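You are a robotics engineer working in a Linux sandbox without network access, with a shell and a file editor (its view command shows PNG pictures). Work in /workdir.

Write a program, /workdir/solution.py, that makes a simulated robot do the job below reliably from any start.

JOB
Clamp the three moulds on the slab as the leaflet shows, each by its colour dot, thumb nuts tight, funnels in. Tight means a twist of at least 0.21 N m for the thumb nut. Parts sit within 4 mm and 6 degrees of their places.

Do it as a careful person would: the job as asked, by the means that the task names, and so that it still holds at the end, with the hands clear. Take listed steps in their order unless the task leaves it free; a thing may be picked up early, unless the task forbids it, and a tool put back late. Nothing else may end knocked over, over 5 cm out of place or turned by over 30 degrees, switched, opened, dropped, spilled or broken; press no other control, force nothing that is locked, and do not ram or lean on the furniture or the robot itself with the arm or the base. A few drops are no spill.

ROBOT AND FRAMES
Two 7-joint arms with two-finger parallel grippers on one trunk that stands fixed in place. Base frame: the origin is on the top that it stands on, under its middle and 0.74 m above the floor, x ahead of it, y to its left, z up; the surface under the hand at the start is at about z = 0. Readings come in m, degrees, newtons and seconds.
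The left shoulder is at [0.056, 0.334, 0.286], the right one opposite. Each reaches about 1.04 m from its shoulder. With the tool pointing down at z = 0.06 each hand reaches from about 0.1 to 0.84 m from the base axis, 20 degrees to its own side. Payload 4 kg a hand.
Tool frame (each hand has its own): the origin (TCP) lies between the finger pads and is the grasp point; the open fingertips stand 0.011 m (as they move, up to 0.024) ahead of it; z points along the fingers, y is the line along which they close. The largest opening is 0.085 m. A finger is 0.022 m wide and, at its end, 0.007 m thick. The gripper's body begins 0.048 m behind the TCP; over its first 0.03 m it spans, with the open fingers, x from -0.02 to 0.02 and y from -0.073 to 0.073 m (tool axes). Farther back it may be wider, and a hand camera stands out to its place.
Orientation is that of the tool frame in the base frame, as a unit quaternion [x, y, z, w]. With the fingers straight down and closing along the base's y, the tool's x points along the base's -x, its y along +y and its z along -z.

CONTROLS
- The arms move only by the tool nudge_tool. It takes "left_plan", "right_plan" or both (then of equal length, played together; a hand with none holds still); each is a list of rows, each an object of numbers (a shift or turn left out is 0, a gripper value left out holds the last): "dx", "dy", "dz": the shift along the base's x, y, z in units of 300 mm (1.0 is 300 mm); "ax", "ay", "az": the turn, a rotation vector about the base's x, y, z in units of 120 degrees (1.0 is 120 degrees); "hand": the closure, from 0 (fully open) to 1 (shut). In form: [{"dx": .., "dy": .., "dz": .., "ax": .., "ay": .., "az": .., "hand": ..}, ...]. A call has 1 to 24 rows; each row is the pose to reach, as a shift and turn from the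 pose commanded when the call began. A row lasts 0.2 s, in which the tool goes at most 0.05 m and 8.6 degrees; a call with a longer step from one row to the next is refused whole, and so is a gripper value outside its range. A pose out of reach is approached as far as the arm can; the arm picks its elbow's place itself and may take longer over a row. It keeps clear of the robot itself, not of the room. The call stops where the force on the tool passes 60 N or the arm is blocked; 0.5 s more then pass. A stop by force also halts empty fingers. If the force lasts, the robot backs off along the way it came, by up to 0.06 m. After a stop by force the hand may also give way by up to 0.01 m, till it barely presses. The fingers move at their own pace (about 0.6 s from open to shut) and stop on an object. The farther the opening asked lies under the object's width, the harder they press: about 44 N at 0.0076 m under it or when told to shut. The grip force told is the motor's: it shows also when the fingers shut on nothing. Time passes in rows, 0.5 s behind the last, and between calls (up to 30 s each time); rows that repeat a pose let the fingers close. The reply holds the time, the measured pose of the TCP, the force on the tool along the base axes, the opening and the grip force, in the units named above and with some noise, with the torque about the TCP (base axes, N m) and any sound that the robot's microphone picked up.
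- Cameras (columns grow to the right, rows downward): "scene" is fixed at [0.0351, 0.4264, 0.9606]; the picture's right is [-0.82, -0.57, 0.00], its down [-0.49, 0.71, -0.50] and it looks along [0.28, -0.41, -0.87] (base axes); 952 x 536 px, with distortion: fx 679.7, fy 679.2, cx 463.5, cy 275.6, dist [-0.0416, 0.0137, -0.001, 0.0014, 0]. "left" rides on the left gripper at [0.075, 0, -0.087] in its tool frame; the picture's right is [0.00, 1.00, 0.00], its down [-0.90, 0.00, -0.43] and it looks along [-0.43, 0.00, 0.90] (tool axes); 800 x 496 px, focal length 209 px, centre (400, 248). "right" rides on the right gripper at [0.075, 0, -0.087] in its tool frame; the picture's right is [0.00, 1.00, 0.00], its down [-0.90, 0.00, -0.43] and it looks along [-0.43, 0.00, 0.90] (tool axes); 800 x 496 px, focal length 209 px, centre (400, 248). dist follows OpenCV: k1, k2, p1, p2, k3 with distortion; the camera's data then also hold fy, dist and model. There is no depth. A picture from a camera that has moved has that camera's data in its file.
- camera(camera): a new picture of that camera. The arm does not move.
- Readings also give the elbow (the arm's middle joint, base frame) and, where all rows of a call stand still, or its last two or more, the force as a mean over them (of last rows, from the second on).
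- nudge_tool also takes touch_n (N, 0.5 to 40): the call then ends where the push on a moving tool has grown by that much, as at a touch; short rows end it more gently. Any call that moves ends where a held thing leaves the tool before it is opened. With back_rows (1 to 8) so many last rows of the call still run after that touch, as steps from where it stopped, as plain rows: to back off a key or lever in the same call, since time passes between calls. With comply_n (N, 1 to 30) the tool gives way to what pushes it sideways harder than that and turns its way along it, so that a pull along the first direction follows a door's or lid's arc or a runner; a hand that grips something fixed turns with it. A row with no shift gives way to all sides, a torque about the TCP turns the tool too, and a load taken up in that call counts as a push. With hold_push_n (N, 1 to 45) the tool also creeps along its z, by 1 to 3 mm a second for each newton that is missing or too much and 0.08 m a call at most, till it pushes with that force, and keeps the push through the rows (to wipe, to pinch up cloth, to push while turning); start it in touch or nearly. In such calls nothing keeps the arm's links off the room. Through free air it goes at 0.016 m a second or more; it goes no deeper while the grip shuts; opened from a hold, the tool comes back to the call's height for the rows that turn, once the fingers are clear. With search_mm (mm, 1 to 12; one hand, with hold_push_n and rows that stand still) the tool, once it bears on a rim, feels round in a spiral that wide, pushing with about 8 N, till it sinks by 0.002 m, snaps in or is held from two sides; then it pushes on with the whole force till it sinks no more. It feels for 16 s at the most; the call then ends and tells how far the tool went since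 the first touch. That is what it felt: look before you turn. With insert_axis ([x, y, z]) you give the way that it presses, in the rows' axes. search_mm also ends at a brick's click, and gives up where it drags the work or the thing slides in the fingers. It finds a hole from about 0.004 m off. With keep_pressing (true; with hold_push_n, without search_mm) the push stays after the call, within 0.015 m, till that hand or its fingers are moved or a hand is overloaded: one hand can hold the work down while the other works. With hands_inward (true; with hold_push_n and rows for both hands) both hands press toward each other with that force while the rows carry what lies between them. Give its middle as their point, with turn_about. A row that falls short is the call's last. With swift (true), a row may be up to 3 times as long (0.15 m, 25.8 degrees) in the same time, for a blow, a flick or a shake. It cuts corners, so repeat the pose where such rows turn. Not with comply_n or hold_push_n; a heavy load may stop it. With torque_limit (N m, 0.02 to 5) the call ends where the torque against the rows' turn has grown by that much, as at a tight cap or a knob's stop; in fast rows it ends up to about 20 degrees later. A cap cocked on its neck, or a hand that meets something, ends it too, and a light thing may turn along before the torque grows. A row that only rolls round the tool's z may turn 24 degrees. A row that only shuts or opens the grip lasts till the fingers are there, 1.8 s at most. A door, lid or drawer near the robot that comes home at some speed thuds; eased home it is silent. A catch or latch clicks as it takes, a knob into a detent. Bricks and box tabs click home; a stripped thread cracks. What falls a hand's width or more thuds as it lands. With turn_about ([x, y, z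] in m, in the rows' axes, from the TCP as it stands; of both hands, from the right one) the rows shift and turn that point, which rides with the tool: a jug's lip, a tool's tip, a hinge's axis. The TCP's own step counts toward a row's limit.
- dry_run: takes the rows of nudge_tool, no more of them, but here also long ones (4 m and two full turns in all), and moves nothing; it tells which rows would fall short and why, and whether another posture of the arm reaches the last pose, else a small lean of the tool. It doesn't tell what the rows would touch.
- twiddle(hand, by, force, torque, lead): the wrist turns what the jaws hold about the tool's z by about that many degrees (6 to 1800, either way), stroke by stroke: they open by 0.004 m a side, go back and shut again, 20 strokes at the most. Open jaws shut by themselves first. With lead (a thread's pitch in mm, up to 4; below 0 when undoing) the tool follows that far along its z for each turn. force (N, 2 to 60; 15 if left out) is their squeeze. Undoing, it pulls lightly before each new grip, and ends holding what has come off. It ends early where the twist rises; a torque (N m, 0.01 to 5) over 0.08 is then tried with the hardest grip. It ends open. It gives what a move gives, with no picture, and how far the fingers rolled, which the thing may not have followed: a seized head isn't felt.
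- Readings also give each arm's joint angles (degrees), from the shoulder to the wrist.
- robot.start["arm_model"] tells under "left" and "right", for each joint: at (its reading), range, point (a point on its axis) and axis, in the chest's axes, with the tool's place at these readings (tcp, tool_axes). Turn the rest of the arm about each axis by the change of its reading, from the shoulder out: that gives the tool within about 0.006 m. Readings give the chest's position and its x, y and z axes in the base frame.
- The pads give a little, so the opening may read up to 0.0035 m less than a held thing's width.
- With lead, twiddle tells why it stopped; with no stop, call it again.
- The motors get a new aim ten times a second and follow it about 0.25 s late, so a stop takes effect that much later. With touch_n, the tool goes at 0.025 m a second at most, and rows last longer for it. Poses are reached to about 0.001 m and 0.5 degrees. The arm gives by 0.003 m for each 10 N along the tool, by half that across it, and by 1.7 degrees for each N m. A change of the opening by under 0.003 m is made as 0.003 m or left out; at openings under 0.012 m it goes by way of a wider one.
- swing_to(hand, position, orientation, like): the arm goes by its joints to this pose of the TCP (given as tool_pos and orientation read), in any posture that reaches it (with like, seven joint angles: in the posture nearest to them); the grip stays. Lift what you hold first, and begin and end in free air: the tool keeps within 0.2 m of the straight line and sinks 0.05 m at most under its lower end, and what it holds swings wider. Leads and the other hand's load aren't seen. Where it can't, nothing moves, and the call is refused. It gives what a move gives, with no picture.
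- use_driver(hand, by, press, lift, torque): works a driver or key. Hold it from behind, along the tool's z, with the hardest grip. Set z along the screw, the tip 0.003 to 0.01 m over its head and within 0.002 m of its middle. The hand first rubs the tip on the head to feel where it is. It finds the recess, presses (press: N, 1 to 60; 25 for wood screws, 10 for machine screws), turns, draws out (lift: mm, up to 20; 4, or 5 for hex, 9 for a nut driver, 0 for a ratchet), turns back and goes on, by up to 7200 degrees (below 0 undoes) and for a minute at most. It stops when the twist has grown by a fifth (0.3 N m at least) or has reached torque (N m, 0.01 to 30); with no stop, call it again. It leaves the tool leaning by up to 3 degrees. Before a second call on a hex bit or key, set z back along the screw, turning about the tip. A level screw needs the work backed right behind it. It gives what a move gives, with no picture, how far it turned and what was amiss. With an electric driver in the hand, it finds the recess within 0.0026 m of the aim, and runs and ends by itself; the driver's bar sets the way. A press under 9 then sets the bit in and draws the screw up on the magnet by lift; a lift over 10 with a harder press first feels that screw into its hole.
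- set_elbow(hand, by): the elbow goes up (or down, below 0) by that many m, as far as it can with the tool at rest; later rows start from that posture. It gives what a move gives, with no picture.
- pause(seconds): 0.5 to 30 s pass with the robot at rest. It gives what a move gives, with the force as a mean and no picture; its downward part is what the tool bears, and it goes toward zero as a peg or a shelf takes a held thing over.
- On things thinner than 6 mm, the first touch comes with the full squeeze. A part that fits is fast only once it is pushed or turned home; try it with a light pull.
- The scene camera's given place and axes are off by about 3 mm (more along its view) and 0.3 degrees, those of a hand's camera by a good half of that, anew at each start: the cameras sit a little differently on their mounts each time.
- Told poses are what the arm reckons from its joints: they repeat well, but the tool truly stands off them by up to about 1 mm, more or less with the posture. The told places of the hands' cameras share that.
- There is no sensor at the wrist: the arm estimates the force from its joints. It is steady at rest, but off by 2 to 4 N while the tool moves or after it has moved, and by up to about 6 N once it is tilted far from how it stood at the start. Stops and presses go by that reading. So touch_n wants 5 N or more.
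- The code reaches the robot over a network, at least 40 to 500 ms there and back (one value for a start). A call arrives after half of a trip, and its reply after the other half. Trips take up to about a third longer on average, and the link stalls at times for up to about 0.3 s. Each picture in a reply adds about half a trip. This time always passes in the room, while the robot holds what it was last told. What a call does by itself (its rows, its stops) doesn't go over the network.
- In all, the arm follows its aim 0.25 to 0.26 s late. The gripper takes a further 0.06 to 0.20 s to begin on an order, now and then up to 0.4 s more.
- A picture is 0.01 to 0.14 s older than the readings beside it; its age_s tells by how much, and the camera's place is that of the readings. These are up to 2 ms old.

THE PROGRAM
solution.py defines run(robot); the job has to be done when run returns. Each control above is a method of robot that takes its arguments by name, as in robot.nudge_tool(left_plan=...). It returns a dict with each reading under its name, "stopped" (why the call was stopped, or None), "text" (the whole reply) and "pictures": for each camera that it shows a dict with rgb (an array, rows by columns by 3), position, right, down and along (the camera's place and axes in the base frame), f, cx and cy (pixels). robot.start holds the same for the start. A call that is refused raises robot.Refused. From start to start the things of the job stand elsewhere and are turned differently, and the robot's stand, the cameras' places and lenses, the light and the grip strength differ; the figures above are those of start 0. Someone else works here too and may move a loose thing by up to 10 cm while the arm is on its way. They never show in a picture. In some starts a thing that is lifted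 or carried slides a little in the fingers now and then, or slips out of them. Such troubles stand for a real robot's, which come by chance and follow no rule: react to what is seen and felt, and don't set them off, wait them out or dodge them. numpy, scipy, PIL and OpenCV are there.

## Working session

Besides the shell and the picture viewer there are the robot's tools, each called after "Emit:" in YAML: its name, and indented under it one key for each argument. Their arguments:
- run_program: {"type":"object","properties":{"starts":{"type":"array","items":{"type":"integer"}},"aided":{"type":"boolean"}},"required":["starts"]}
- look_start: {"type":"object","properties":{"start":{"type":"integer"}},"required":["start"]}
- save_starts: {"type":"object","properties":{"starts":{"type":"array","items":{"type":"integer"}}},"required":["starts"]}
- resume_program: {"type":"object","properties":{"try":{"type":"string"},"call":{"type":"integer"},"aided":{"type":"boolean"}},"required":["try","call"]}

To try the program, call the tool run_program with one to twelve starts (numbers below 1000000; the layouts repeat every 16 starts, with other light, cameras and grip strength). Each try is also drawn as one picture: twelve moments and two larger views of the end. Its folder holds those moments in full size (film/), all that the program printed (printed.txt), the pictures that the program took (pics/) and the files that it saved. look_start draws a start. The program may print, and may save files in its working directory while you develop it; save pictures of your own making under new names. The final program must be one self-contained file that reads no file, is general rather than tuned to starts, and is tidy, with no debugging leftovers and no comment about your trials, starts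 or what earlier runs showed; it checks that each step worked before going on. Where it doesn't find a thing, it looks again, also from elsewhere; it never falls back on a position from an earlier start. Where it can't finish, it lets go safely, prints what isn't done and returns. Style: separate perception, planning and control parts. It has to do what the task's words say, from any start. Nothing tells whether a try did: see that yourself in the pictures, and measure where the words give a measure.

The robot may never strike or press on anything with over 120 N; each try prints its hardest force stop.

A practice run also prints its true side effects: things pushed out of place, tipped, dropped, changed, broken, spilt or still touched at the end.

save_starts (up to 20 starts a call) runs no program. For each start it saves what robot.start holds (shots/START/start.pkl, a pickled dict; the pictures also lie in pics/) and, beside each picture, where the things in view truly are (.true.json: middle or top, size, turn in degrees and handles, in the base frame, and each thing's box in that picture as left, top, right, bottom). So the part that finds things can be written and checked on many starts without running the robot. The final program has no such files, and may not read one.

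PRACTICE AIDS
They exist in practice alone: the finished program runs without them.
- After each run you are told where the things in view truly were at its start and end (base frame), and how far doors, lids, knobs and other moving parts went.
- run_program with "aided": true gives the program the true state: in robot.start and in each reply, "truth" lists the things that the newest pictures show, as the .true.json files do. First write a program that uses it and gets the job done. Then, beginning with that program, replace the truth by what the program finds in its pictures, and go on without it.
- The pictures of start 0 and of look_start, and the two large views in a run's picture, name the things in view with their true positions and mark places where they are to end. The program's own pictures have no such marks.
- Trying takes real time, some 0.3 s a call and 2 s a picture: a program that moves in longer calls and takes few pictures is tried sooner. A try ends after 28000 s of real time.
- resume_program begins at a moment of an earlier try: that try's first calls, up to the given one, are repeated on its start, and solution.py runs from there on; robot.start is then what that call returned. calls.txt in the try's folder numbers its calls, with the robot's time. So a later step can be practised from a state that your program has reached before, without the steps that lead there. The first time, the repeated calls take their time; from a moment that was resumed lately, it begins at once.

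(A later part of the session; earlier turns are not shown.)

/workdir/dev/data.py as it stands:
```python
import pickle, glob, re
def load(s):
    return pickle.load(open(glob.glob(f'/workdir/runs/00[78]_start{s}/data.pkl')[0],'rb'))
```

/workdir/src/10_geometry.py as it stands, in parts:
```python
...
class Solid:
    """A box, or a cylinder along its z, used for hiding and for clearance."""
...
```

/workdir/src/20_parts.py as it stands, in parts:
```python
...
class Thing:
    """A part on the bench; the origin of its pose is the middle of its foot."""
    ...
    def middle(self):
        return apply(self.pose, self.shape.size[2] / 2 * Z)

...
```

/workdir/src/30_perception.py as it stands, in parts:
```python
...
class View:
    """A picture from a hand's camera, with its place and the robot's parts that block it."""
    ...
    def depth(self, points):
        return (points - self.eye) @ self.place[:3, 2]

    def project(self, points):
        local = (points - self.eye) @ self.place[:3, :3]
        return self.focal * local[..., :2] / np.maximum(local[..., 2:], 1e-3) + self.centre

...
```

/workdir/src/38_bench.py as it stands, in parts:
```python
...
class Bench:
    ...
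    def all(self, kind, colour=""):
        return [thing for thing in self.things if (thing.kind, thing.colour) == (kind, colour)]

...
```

Emit:
run_program:
  starts: [180,181,182,183,188,190,191,177]
  aided: true

```text
start 180: the program ran to its end; ended at 665 s after 300 calls; force stops 0; side effects: mould frame was dropped, not set down; block blue was dropped, not set down; mould bar was dropped, not set down; picture: runs/013_start180/film.png
truly, at the start (base frame, m): clamping slab middle [0.272, 0.069, 0.045], turned 176.0 degrees; pocket frame middle [0.134, 0.526, 0.023], turned -67.0 degrees; clamp bar middle [0.389, -0.34, 0.006], turned 12.0 degrees; pink mould block middle [0.412, 0.312, 0.015], turned 70.0 degrees; pink mould cover middle [0.287, 0.244, 0.011], turned 17.0 degrees; small funnel middle [0.198, -0.066, 0.022], turned -172.0 degrees; blue mould block middle [0.423, 0.491, 0.015], turned 99.0 degrees; blue mould cover middle [0.453, 0.572, 0.011], turned 83.0 degrees; small funnel middle [0.292, -0.048, 0.022], turned 170.0 degrees; yellow mould block middle [0.155, 0.241, 0.015], turned -142.0 degrees; yellow mould cover middle [0.327, 0.556, 0.011], turned 6.0 degrees; small funnel middle [0.325, -0.157, 0.022], turned -146.0 degrees; thumb nut middle [0.175, -0.218, 0.009], turned -136.0 degrees; thumb nut middle [0.461, -0.15, 0.009], turned -99.0 degrees; leaflet middle [0.591, 0.096, 0.133], turned -89.0 degrees; funnel holder middle [0.32, -0.12, 0.014], turned -90.0 degrees
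truly, at the end (base frame, m): clamping slab middle [0.272, 0.069, 0.045], turned 176.0 degrees; pocket frame middle [0.166, 0.47, 0.023], turned -41.0 degrees; clamp bar middle [0.37, -0.275, 0.006], turned 13.0 degrees; pink mould block middle [0.412, 0.312, 0.015], turned 70.0 degrees; pink mould cover middle [0.236, 0.234, 0.011], turned 89.0 degrees; small funnel middle [0.233, -0.013, 0.012], turned 145.0 degrees; blue mould block middle [0.414, 0.427, 0.015], turned 88.0 degrees; small funnel middle [0.343, -0.039, 0.012], turned -51.0 degrees; yellow mould block middle [0.211, 0.161, 0.015], turned -143.0 degrees; yellow mould cover middle [0.376, 0.381, 0.021], turned -26.0 degrees; small funnel middle [0.317, -0.052, 0.012], turned -165.0 degrees; thumb nut middle [0.209, -0.132, 0.009], turned -119.0 degrees; thumb nut middle [0.453, -0.009, 0.009], turned -120.0 degrees; funnel holder middle [0.32, -0.12, 0.014], turned -90.0 degrees; lid middle [0.61, -0.36, 0.1], turned -107.0 degrees; orange marmalade jar middle [0.61, -0.36, 0.052], turned -107.0 degrees

start 181: the program ran to its end; ended at 500 s after 295 calls; force stops 0; side effects: none; picture: runs/013_start181/film.png
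truly, at the start (base frame, m): clamping slab middle [0.229, 0.057, 0.045], turned -46.0 degrees; pocket frame middle [0.454, 0.151, 0.023], turned -90.0 degrees; clamp bar middle [0.252, -0.146, 0.006], turned -1.0 degrees; pink mould block middle [0.365, 0.287, 0.015], turned -22.0 degrees; pink mould cover middle [0.206, 0.42, 0.011], turned 41.0 degrees; small funnel middle [0.221, -0.293, 0.022], turned -74.0 degrees; blue mould block middle [0.359, 0.396, 0.015], turned -131.0 degrees; blue mould cover middle [0.258, 0.276, 0.011], turned -10.0 degrees; small funnel middle [0.308, -0.243, 0.033], turned -87.0 degrees; yellow mould block middle [0.649, 0.39, 0.015], turned 69.0 degrees; yellow mould cover middle [0.237, 0.568, 0.011], turned 165.0 degrees; small funnel middle [0.412, -0.273, 0.022], turned -169.0 degrees; thumb nut middle [0.182, -0.419, 0.009], turned -119.0 degrees; thumb nut middle [0.359, -0.374, 0.009], turned -173.0 degrees; leaflet middle [0.651, -0.048, 0.133], turned -89.0 degrees; wood stain tin middle [0.68, 0.55, 0.059], turned -78.0 degrees
truly, at the end (base frame, m): clamping slab middle [0.229, 0.057, 0.045], turned -46.0 degrees; pocket frame middle [0.378, 0.114, 0.033], turned -77.0 degrees; clamp bar middle [0.249, -0.115, 0.006], turned 3.0 degrees; pink mould block middle [0.365, 0.287, 0.015], turned -22.0 degrees; pink mould cover middle [0.307, 0.324, 0.011], turned -66.0 degrees; small funnel middle [0.221, -0.293, 0.022], turned -74.0 degrees; blue mould block middle [0.362, 0.404, 0.015], turned -153.0 degrees; blue mould cover middle [0.257, 0.275, 0.011], turned -12.0 degrees; small funnel middle [0.288, -0.2, 0.012], turned -153.0 degrees; yellow mould block middle [0.619, 0.314, 0.015], turned 98.0 degrees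; yellow mould cover middle [0.176, 0.504, 0.021], turned 45.0 degrees; small funnel middle [0.371, -0.196, 0.012], turned -177.0 degrees; thumb nut middle [0.135, -0.285, 0.009], turned -97.0 degrees; thumb nut middle [0.468, -0.425, 0.009], turned -173.0 degrees; funnel holder middle [0.308, -0.243, 0.014], turned -87.0 degrees; leaflet middle [0.651, -0.048, 0.133], turned -89.0 degrees

start 182: the program ran to its end; ended at 458 s after 292 calls; force stops 0; side effects: none; picture: runs/013_start182/film.png
truly, at the start (base frame, m): clamping slab middle [0.272, 0.144, 0.045], turned 122.0 degrees; pocket frame middle [0.335, 0.36, 0.023], turned 2.0 degrees; clamp bar middle [0.378, -0.066, 0.006], turned 6.0 degrees; pink mould block middle [0.487, 0.158, 0.015], turned -141.0 degrees; pink mould cover middle [0.142, 0.628, 0.011], turned -29.0 degrees; small funnel middle [0.29, -0.243, 0.022], turned 59.0 degrees; blue mould block middle [0.587, 0.388, 0.015], turned -87.0 degrees; blue mould cover middle [0.45, 0.471, 0.011], turned 133.0 degrees; small funnel middle [0.361, -0.229, 0.022], turned 3.0 degrees; yellow mould block middle [0.475, 0.258, 0.015], turned -167.0 degrees; yellow mould cover middle [0.295, 0.455, 0.011], turned 148.0 degrees; small funnel middle [0.52, -0.224, 0.022], turned -80.0 degrees; thumb nut middle [0.446, -0.362, 0.009], turned -106.0 degrees; thumb nut middle [0.602, -0.257, 0.009], turned -152.0 degrees; funnel holder middle [0.37, -0.17, 0.014], turned -90.0 degrees; leaflet middle [0.648, 0.077, 0.133], turned -87.0 degrees
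truly, at the end (base frame, m): clamping slab middle [0.272, 0.144, 0.045], turned 122.0 degrees; pocket frame middle [0.318, 0.291, 0.038], turned 6.0 degrees; clamp bar middle [0.358, -0.021, 0.006], turned 24.0 degrees; pink mould block middle [0.344, 0.198, 0.015], turned -126.0 degrees; pink mould cover middle [0.142, 0.628, 0.011], turned -29.0 degrees; small funnel middle [0.29, -0.243, 0.022], turned 59.0 degrees; blue mould block middle [0.587, 0.388, 0.015], turned -87.0 degrees; small funnel middle [0.348, -0.107, 0.012], turned 140.0 degrees; yellow mould block middle [0.458, 0.233, 0.015], turned 165.0 degrees; yellow mould cover middle [0.273, 0.289, 0.043], turned 152.0 degrees; small funnel middle [0.548, -0.052, 0.012], turned -103.0 degrees; thumb nut middle [0.608, -0.369, 0.009], turned -112.0 degrees; funnel holder middle [0.37, -0.17, 0.014], turned -90.0 degrees; leaflet middle [0.648, 0.077, 0.133], turned -87.0 degrees

start 183: the program ran to its end; ended at 500 s after 279 calls; force stops 0; side effects: none; picture: runs/013_start183/film.png
truly, at the start (base frame, m): clamping slab middle [0.339, -0.033, 0.045], turned -173.0 degrees; pocket frame middle [0.396, 0.218, 0.023], turned 55.0 degrees; clamp bar middle [0.534, -0.165, 0.006], turned -9.0 degrees; pink mould block middle [0.374, 0.581, 0.015], turned 140.0 degrees; pink mould cover middle [0.259, 0.403, 0.011], turned -124.0 degrees; small funnel middle [0.185, -0.226, 0.012], turned -170.0 degrees; blue mould block middle [0.451, 0.416, 0.015], turned 154.0 degrees; blue mould cover middle [0.233, 0.577, 0.011], turned 93.0 degrees; small funnel middle [0.346, -0.281, 0.022], turned -72.0 degrees; yellow mould block middle [0.244, 0.178, 0.015], turned 39.0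 degrees; yellow mould cover middle [0.56, 0.402, 0.011], turned 137.0 degrees; small funnel middle [0.341, -0.2, 0.033], turned -89.0 degrees; thumb nut middle [0.21, -0.274, 0.009], turned 15.0 degrees; thumb nut middle [0.42, -0.421, 0.009], turned 103.0 degrees; wood stain tin middle [0.68, 0.6, 0.059], turned -78.0 degrees; leaflet middle [0.65, 0.122, 0.133], turned -86.0 degrees
truly, at the end (base frame, m): clamping slab middle [0.339, -0.033, 0.045], turned -173.0 degrees; pocket frame middle [0.401, 0.174, 0.023], turned 69.0 degrees; clamp bar middle [0.457, -0.108, 0.016], turned -2.0 degrees; pink mould block middle [0.374, 0.581, 0.015], turned 140.0 degrees; pink mould cover middle [0.202, 0.385, 0.011], turned -166.0 degrees; small funnel middle [0.217, -0.261, 0.022], turned -48.0 degrees; blue mould block middle [0.451, 0.416, 0.015], turned 154.0 degrees; blue mould cover middle [0.299, 0.524, 0.011], turned -173.0 degrees; small funnel middle [0.346, -0.281, 0.022], turned -72.0 degrees; yellow mould block middle [0.272, 0.267, 0.015], turned 36.0 degrees; yellow mould cover middle [0.58, 0.435, 0.011], turned -88.0 degrees; small funnel middle [0.545, -0.073, 0.022], turned -86.0 degrees; thumb nut middle [0.154, -0.185, 0.009], turned 140.0 degrees; thumb nut middle [0.189, -0.501, 0.009], turned 154.0 degrees; funnel holder middle [0.281, -0.2, 0.014], turned -89.0 degrees; leaflet middle [0.65, 0.122, 0.133], turned -86.0 degrees

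start 188: the program ran to its end; ended at 454 s after 269 calls; force stops 0; side effects: none; picture: runs/013_start188/film.png
truly, at the start (base frame, m): clamping slab middle [0.218, 0.005, 0.045], turned -42.0 degrees; pocket frame middle [0.463, 0.017, 0.023], turned 95.0 degrees; clamp bar middle [0.252, -0.223, 0.006], turned 167.0 degrees; pink mould block middle [0.522, 0.393, 0.015], turned 146.0 degrees; pink mould cover middle [0.511, 0.303, 0.011], turned -81.0 degrees; small funnel middle [0.26, -0.376, 0.022], turned -98.0 degrees; blue mould block middle [0.238, 0.336, 0.015], turned -12.0 degrees; blue mould cover middle [0.122, 0.212, 0.011], turned 79.0 degrees; small funnel middle [0.371, -0.365, 0.033], turned -91.0 degrees; yellow mould block middle [0.44, 0.243, 0.015], turned 89.0 degrees; yellow mould cover middle [0.326, 0.326, 0.011], turned -80.0 degrees; small funnel middle [0.44, -0.318, 0.022], turned 112.0 degrees; thumb nut middle [0.398, -0.461, 0.009], turned 37.0 degrees; thumb nut middle [0.489, -0.467, 0.009], turned 71.0 degrees; leaflet middle [0.639, -0.13, 0.133], turned -91.0 degrees; wood stain tin middle [0.68, 0.45, 0.059], turned -78.0 degrees
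truly, at the end (base frame, m): clamping slab middle [0.218, 0.005, 0.045], turned -42.0 degrees; pocket frame middle [0.43, 0.014, 0.023], turned 81.0 degrees; clamp bar middle [0.24, -0.156, 0.006], turned 168.0 degrees; pink mould block middle [0.521, 0.394, 0.015], turned 144.0 degrees; pink mould cover middle [0.558, 0.353, 0.011], turned 32.0 degrees; small funnel middle [0.26, -0.376, 0.022], turned -98.0 degrees; blue mould block middle [0.238, 0.336, 0.015], turned -12.0 degrees; blue mould cover middle [0.122, 0.212, 0.011], turned 79.0 degrees; small funnel middle [0.206, -0.485, 0.012], turned -170.0 degrees; yellow mould block middle [0.374, 0.17, 0.015], turned 75.0 degrees; yellow mould cover middle [0.314, 0.28, 0.011], turned -94.0 degrees; small funnel middle [0.524, -0.189, 0.022], turned 118.0 degrees; thumb nut middle [0.435, -0.411, 0.009], turned 90.0 degrees; thumb nut middle [0.613, -0.473, 0.014], turned -18.0 degrees; funnel holder middle [0.371, -0.365, 0.014], turned -90.0 degrees; leaflet middle [0.639, -0.13, 0.133], turned -91.0 degrees

start 190: the program ran to its end; ended at 464 s after 255 calls; force stops 0; side effects: none; picture: runs/013_start190/film.png
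truly, at the start (base frame, m): clamping slab middle [0.193, 0.071, 0.045], turned -75.0 degrees; pocket frame middle [0.371, 0.034, 0.023], turned -83.0 degrees; clamp bar middle [0.409, -0.16, 0.006], turned -5.0 degrees; pink mould block middle [0.644, 0.272, 0.015], turned -68.0 degrees; pink mould cover middle [0.358, 0.48, 0.011], turned 153.0 degrees; small funnel middle [0.341, -0.16, 0.034], turned -180.0 degrees; blue mould block middle [0.456, 0.369, 0.015], turned 89.0 degrees; blue mould cover middle [0.334, 0.382, 0.011], turned -27.0 degrees; small funnel middle [0.409, -0.238, 0.022], turned -97.0 degrees; yellow mould block middle [0.33, 0.287, 0.015], turned -138.0 degrees; yellow mould cover middle [0.615, 0.428, 0.011], turned 84.0 degrees; small funnel middle [0.52, -0.23, 0.022], turned 126.0 degrees; thumb nut middle [0.231, -0.334, 0.009], turned 169.0 degrees; thumb nut middle [0.505, -0.294, 0.009], turned 119.0 degrees; wood stain tin middle [0.68, 0.55, 0.059], turned -78.0 degrees; funnel holder middle [0.368, -0.275, 0.014], turned -97.0 degrees
truly, at the end (base frame, m): clamping slab middle [0.193, 0.071, 0.045], turned -75.0 degrees; pocket frame middle [0.325, 0.049, 0.023], turned -87.0 degrees; clamp bar middle [0.352, -0.102, 0.023], turned -3.0 degrees; pink mould block middle [0.644, 0.272, 0.015], turned -68.0 degrees; pink mould cover middle [0.358, 0.48, 0.011], turned 153.0 degrees; small funnel middle [0.338, -0.221, 0.012], turned -65.0 degrees; blue mould block middle [0.406, 0.303, 0.015], turned 88.0 degrees; blue mould cover middle [0.334, 0.382, 0.011], turned -27.0 degrees; small funnel middle [0.269, -0.233, 0.012], turned -175.0 degrees; yellow mould block middle [0.318, 0.231, 0.015], turned -137.0 degrees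; yellow mould cover middle [0.605, 0.352, 0.011], turned 12.0 degrees; small funnel middle [0.52, -0.23, 0.022], turned 126.0 degrees; thumb nut middle [0.232, -0.117, 0.012], turned 2.0 degrees; thumb nut middle [0.433, -0.084, 0.009], turned 71.0 degrees; funnel holder middle [0.368, -0.275, 0.014], turned -97.0 degrees; leaflet middle [0.683, 0.006, 0.133], turned -90.0 degrees

start 191: the program ran to its end; ended at 471 s after 248 calls; force stops 0; side effects: none; picture: runs/013_start191/film.png
truly, at the start (base frame, m): clamping slab middle [0.281, -0.114, 0.045], turned -158.0 degrees; pocket frame middle [0.289, 0.082, 0.023], turned 9.0 degrees; clamp bar middle [0.386, -0.313, 0.006], turned 10.0 degrees; pink mould block middle [0.317, 0.328, 0.015], turned -50.0 degrees; pink mould cover middle [0.411, 0.26, 0.011], turned 109.0 degrees; small funnel middle [0.269, -0.338, 0.034], turned -159.0 degrees; blue mould block middle [0.488, 0.099, 0.015], turned 149.0 degrees; blue mould cover middle [0.116, 0.217, 0.011], turned 18.0 degrees; small funnel middle [0.394, -0.313, 0.034], turned 23.0 degrees; yellow mould block middle [0.299, 0.199, 0.015], turned 49.0 degrees; yellow mould cover middle [0.48, 0.434, 0.011], turned 58.0 degrees; small funnel middle [0.485, -0.337, 0.022], turned 41.0 degrees; thumb nut middle [0.133, -0.282, 0.009], turned -111.0 degrees; thumb nut middle [0.36, -0.494, 0.009], turned -137.0 degrees; leaflet middle [0.678, -0.1, 0.133], turned -91.0 degrees; funnel holder middle [0.396, -0.397, 0.014], turned -80.0 degrees
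truly, at the end (base frame, m): clamping slab middle [0.281, -0.114, 0.045], turned -158.0 degrees; pocket frame middle [0.28, 0.003, 0.04], turned 6.0 degrees; clamp bar middle [0.386, -0.313, 0.006], turned 10.0 degrees; pink mould block middle [0.317, 0.328, 0.015], turned -50.0 degrees; pink mould cover middle [0.353, 0.185, 0.021], turned 103.0 degrees; small funnel middle [0.269, -0.338, 0.034], turned -159.0 degrees; blue mould block middle [0.41, 0.037, 0.015], turned -94.0 degrees; blue mould cover middle [0.116, 0.217, 0.011], turned 18.0 degrees; small funnel middle [0.352, -0.154, 0.024], turned 20.0 degrees; yellow mould block middle [0.296, 0.008, 0.046], turned 49.0 degrees; yellow mould cover middle [0.46, 0.307, 0.011], turned -69.0 degrees; small funnel middle [0.364, -0.285, 0.012], turned 113.0 degrees; thumb nut middle [0.133, -0.282, 0.009], turned -111.0 degrees; thumb nut middle [0.444, -0.444, 0.014], turned 28.0 degrees; funnel holder middle [0.396, -0.396, 0.014], turned -81.0 degrees; leaflet middle [0.678, -0.1, 0.133], turned -91.0 degrees

start 177: the program ran to its end; ended at 416 s after 249 calls; force stops 0; side effects: mould frame was dropped, not set down; mould bar was dropped, not set down; block blue was dropped, not set down; block yellow was dropped, not set down; picture: runs/013_start177/film.png
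truly, at the start (base frame, m): clamping slab middle [0.28, 0.139, 0.045], turned 12.0 degrees; pocket frame middle [0.39, 0.453, 0.023], turned -9.0 degrees; clamp bar middle [0.324, 0.005, 0.006], turned -6.0 degrees; pink mould block middle [0.072, 0.56, 0.015], turned -174.0 degrees; pink mould cover middle [0.201, 0.603, 0.011], turned -73.0 degrees; small funnel middle [0.259, -0.031, 0.022], turned 21.0 degrees; blue mould block middle [0.326, 0.325, 0.015], turned 130.0 degrees; blue mould cover middle [0.366, 0.557, 0.011], turned -9.0 degrees; small funnel middle [0.316, -0.032, 0.015], turned -9.0 degrees; yellow mould block middle [0.442, 0.28, 0.015], turned -81.0 degrees; yellow mould cover middle [0.321, 0.678, 0.011], turned 17.0 degrees; small funnel middle [0.533, -0.043, 0.022], turned -1.0 degrees; thumb nut middle [0.382, -0.169, 0.009], turned -59.0 degrees; thumb nut middle [0.549, -0.136, 0.009], turned 58.0 degrees; funnel holder middle [0.31, -0.079, 0.014], turned -96.0 degrees; leaflet middle [0.656, 0.285, 0.133], turned -87.0 degrees
truly, at the end (base frame, m): clamping slab middle [0.28, 0.139, 0.045], turned 12.0 degrees; pocket frame middle [0.365, 0.39, 0.023], turned -5.0 degrees; clamp bar middle [0.302, 0.04, 0.006], turned 11.0 degrees; pink mould block middle [0.072, 0.56, 0.015], turned -174.0 degrees; pink mould cover middle [0.17, 0.576, 0.011], turned -112.0 degrees; small funnel middle [0.259, -0.031, 0.022], turned 21.0 degrees; blue mould block middle [0.309, 0.278, 0.015], turned 39.0 degrees; blue mould cover middle [0.366, 0.557, 0.011], turned -9.0 degrees; small funnel middle [0.317, -0.027, 0.012], turned -11.0 degrees; yellow mould block middle [0.473, 0.156, 0.015], turned -164.0 degrees; yellow mould cover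 middle [0.285, 0.585, 0.011], turned -100.0 degrees; small funnel middle [0.566, -0.04, 0.012], turned 81.0 degrees; thumb nut middle [0.477, -0.279, 0.009], turned 56.0 degrees; thumb nut middle [0.546, -0.016, 0.009], turned 138.0 degrees; funnel holder middle [0.31, -0.079, 0.014], turned -96.0 degrees; leaflet middle [0.656, 0.285, 0.133], turned -87.0 degrees
```

```bash
cd /workdir; cat > /tmp/d1.py <<'EOF'
exec(open('/workdir/dev/lib.py').read())
NAMES={'frame':'pocket frame','bar':'clamp bar','nut':'thumb nut','funnel':'small funnel','slab':'clamping slab','holder':'funnel holder'}
def drops():
  for run in sorted(glob.glob('/workdir/runs/013_*')):
    seen={}
    for i,d in enumerate(pickle.load(open(run+'/drops.pkl','rb'))):
        name=NAMES.get(d['kind']) or '%s mould %s'%(d['colour'],d['kind'])
        T=d['truth']; T=T['things'] if isinstance(T,dict) else T
        known=[Thing(*t) for t in d['things']]
        c=[t for t in T if t['name']==name and all(np.linalg.norm(k.middle[:2]-t['centre'][:2])>0.015 for k in known if k.kind==d['kind'] and k.colour==d['colour'])]
        d['all']=c; d['run']=run[-3:]; d['i']=i; d['known']=known
        d['earlier']=[t for t in c if any(np.linalg.norm(np.array(t['centre'])-s)<0.02 for s in seen.get(name,[]))]
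        new=[t for t in c if t not in d['earlier']]
        d['true']=new[0] if new else None
        seen.setdefault(name,[]).extend(np.array(t['centre']) for t in new)
        yield d
def views_of(d):
    out=[]
    for q in d['views']:
        rgb=cv2.imdecode(q['image'],1); v=View(dict(rgb=rgb,f=q['f'],cx=400,cy=248),q['place'],q['tool'],[Solid(*b) for b in q['blockers']]); v.raw=rgb; out.append(v)
    return out
if __name__=='__main__':
  by={}
  for d in drops():
    t=d['true']
    by.setdefault(d['kind'],[]).append('%s.%d:'%(d['run'],d['i'])+('?' if t is None else 't%d z%d r%d v%d'%(t['tilt'],t['foot_top_z'][0]*1e3,1e2*np.linalg.norm(d['place'][:2]-t['centre'][:2]),len(d['views']))))
  for k,v in by.items(): print(k,'; '.join(v))
EOF
python3 /tmp/d1.py; grep -h TROUBLE runs/013*/log.txt | cut -c1-150
```

```text
cover 177.0:t180 z0 r4 v3; 177.3:t0 z0 r2 v3; 180.0:t0 z0 r7 v3; 180.3:t90 z0 r7 v3; 181.0:t0 z0 r8 v3; 181.2:t90 z0 r7 v3; 182.1:t22 z0 r3 v3; 182.2:t0 z12 r4 v3; 183.0:t0 z0 r12 v3; 183.1:t180 z0 r9 v3; 183.2:t0 z0 r8 v3; 188.0:t0 z0 r17 v3; 188.1:t0 z0 r3 v3; 190.2:t180 z0 r5 v3; 191.0:t90 z0 r4 v3; 191.3:t180 z0 r6 v3
block 177.1:t0 z0 r7 v3; 177.2:t0 z0 r11 v3; 180.1:t0 z0 r3 v3; 180.2:t0 z0 r6 v3; 181.1:t0 z0 r6 v3; 181.3:t169 z-6 r9 v3; 182.0:t169 z-6 r5 v3; 182.3:t0 z0 r2 v3; 188.2:t0 z0 r5 v3; 190.0:t0 z0 r4 v3; 190.1:t0 z0 r2 v3; 191.1:t169 z-6 r5 v3; 191.2:t0 z12 r5 v3
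nut 177.4:t0 z0 r8 v3; 177.5:t0 z0 r22 v3; 180.4:t0 z0 r8 v3; 180.5:t0 z0 r4 v3; 181.4:t0 z0 r6 v2; 181.5:t0 z0 r17 v2; 182.4:t180 z0 r20 v3; 182.5:t0 z0 r25 v3; 183.3:t180 z0 r26 v3; 183.4:t0 z0 r11 v3; 188.3:t0 z0 r7 v3; 188.4:t90 z-6 r19 v3; 190.3:t0 z0 r9 v3; 190.4:t0 z0 r9 v3; 191.4:t90 z-6 r9 v3
frame 177.6:t0 z0 r6 v3; 180.8:t0 z0 r1 v3; 181.8:t26 z0 r6 v3; 182.8:t6 z0 r4 v3; 183.7:t0 z0 r1 v3; 188.7:t0 z0 r1 v3; 190.6:t0 z0 r2 v3; 191.7:t7 z0 r5 v3
bar 177.7:t180 z0 r3 v3; 180.9:t0 z0 r3 v3; 181.9:t0 z0 r1 v3; 182.9:t0 z0 r3 v3; 183.8:t90 z0 r6 v3; 188.8:t0 z0 r3 v3; 190.7:t62 z0 r7 v3
funnel 180.6:t65 z-20 r9 v3; 180.7:t65 z-20 r5 v3; 181.6:t65 z-20 r0 v3; 181.7:t65 z-20 r1 v3; 182.6:t65 z-20 r11 v3; 182.7:t65 z-19 r2 v3; 183.5:t180 z0 r8 v3; 183.6:t180 z0 r20 v3; 188.5:t65 z-16 r23 v3; 188.6:t180 z0 r16 v3; 190.5:t87 z-2 r2 v3; 191.5:t107 z-1 r8 v3; 191.6:t65 z-19 r6 v3
 316 #178 TROUBLE the funnel is not where it was
 334 #189 TROUBLE the fingers met something at the funnel
 164 #89 TROUBLE the yellow block is not where it was
 125 #60 TROUBLE the right arm has no free way
  60 #26 TROUBLE the left arm has no free way
 380 #197 TROUBLE the funnel is not where it was
 471 #240 TROUBLE the fingers met something at the bar
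```

```bash
cd /workdir; cat > /tmp/d2.py <<'EOF'
__name__='x'
exec(open('/tmp/d1.py').read())
want='177.0 183.1 190.2 180.3 181.2 191.0 182.1 181.3 182.0 191.1 182.4 183.3 188.4 191.4 183.5 191.5 177.7 180.9'.split()
tiles=[]
for d in drops():
    key='%s.%d'%(d['run'],d['i'])
    if key not in want: continue
    row=[]
    for v in views_of(d):
        c=np.array(d['true']['centre']); u=v.project(c); r=v.focal*0.045/v.depth(c)*(1.6 if d['kind']=='bar' else 1)
        M=np.array([[75/r,0,75-u[0]*75/r],[0,75/r,75-u[1]*75/r]])
        row.append(cv2.warpAffine((255*(v.raw/255.)**0.75).astype(np.uint8)[:,:,::-1].copy(),M,(150,150),flags=cv2.INTER_CUBIC))
    im=np.hstack(row); cv2.putText(im,key+' '+d['kind']+' t%d'%d['true']['tilt'],(2,12),0,0.45,(255,255,0),1); tiles.append((want.index(key),im))
tiles=[t for _,t in sorted(tiles,key=lambda t:t[0])]
cv2.imwrite('/tmp/a.png',np.vstack([np.hstack(tiles[i:i+3]) for i in range(0,18,3)]))
EOF
python3 /tmp/d2.py
```

```text
(no output)
```

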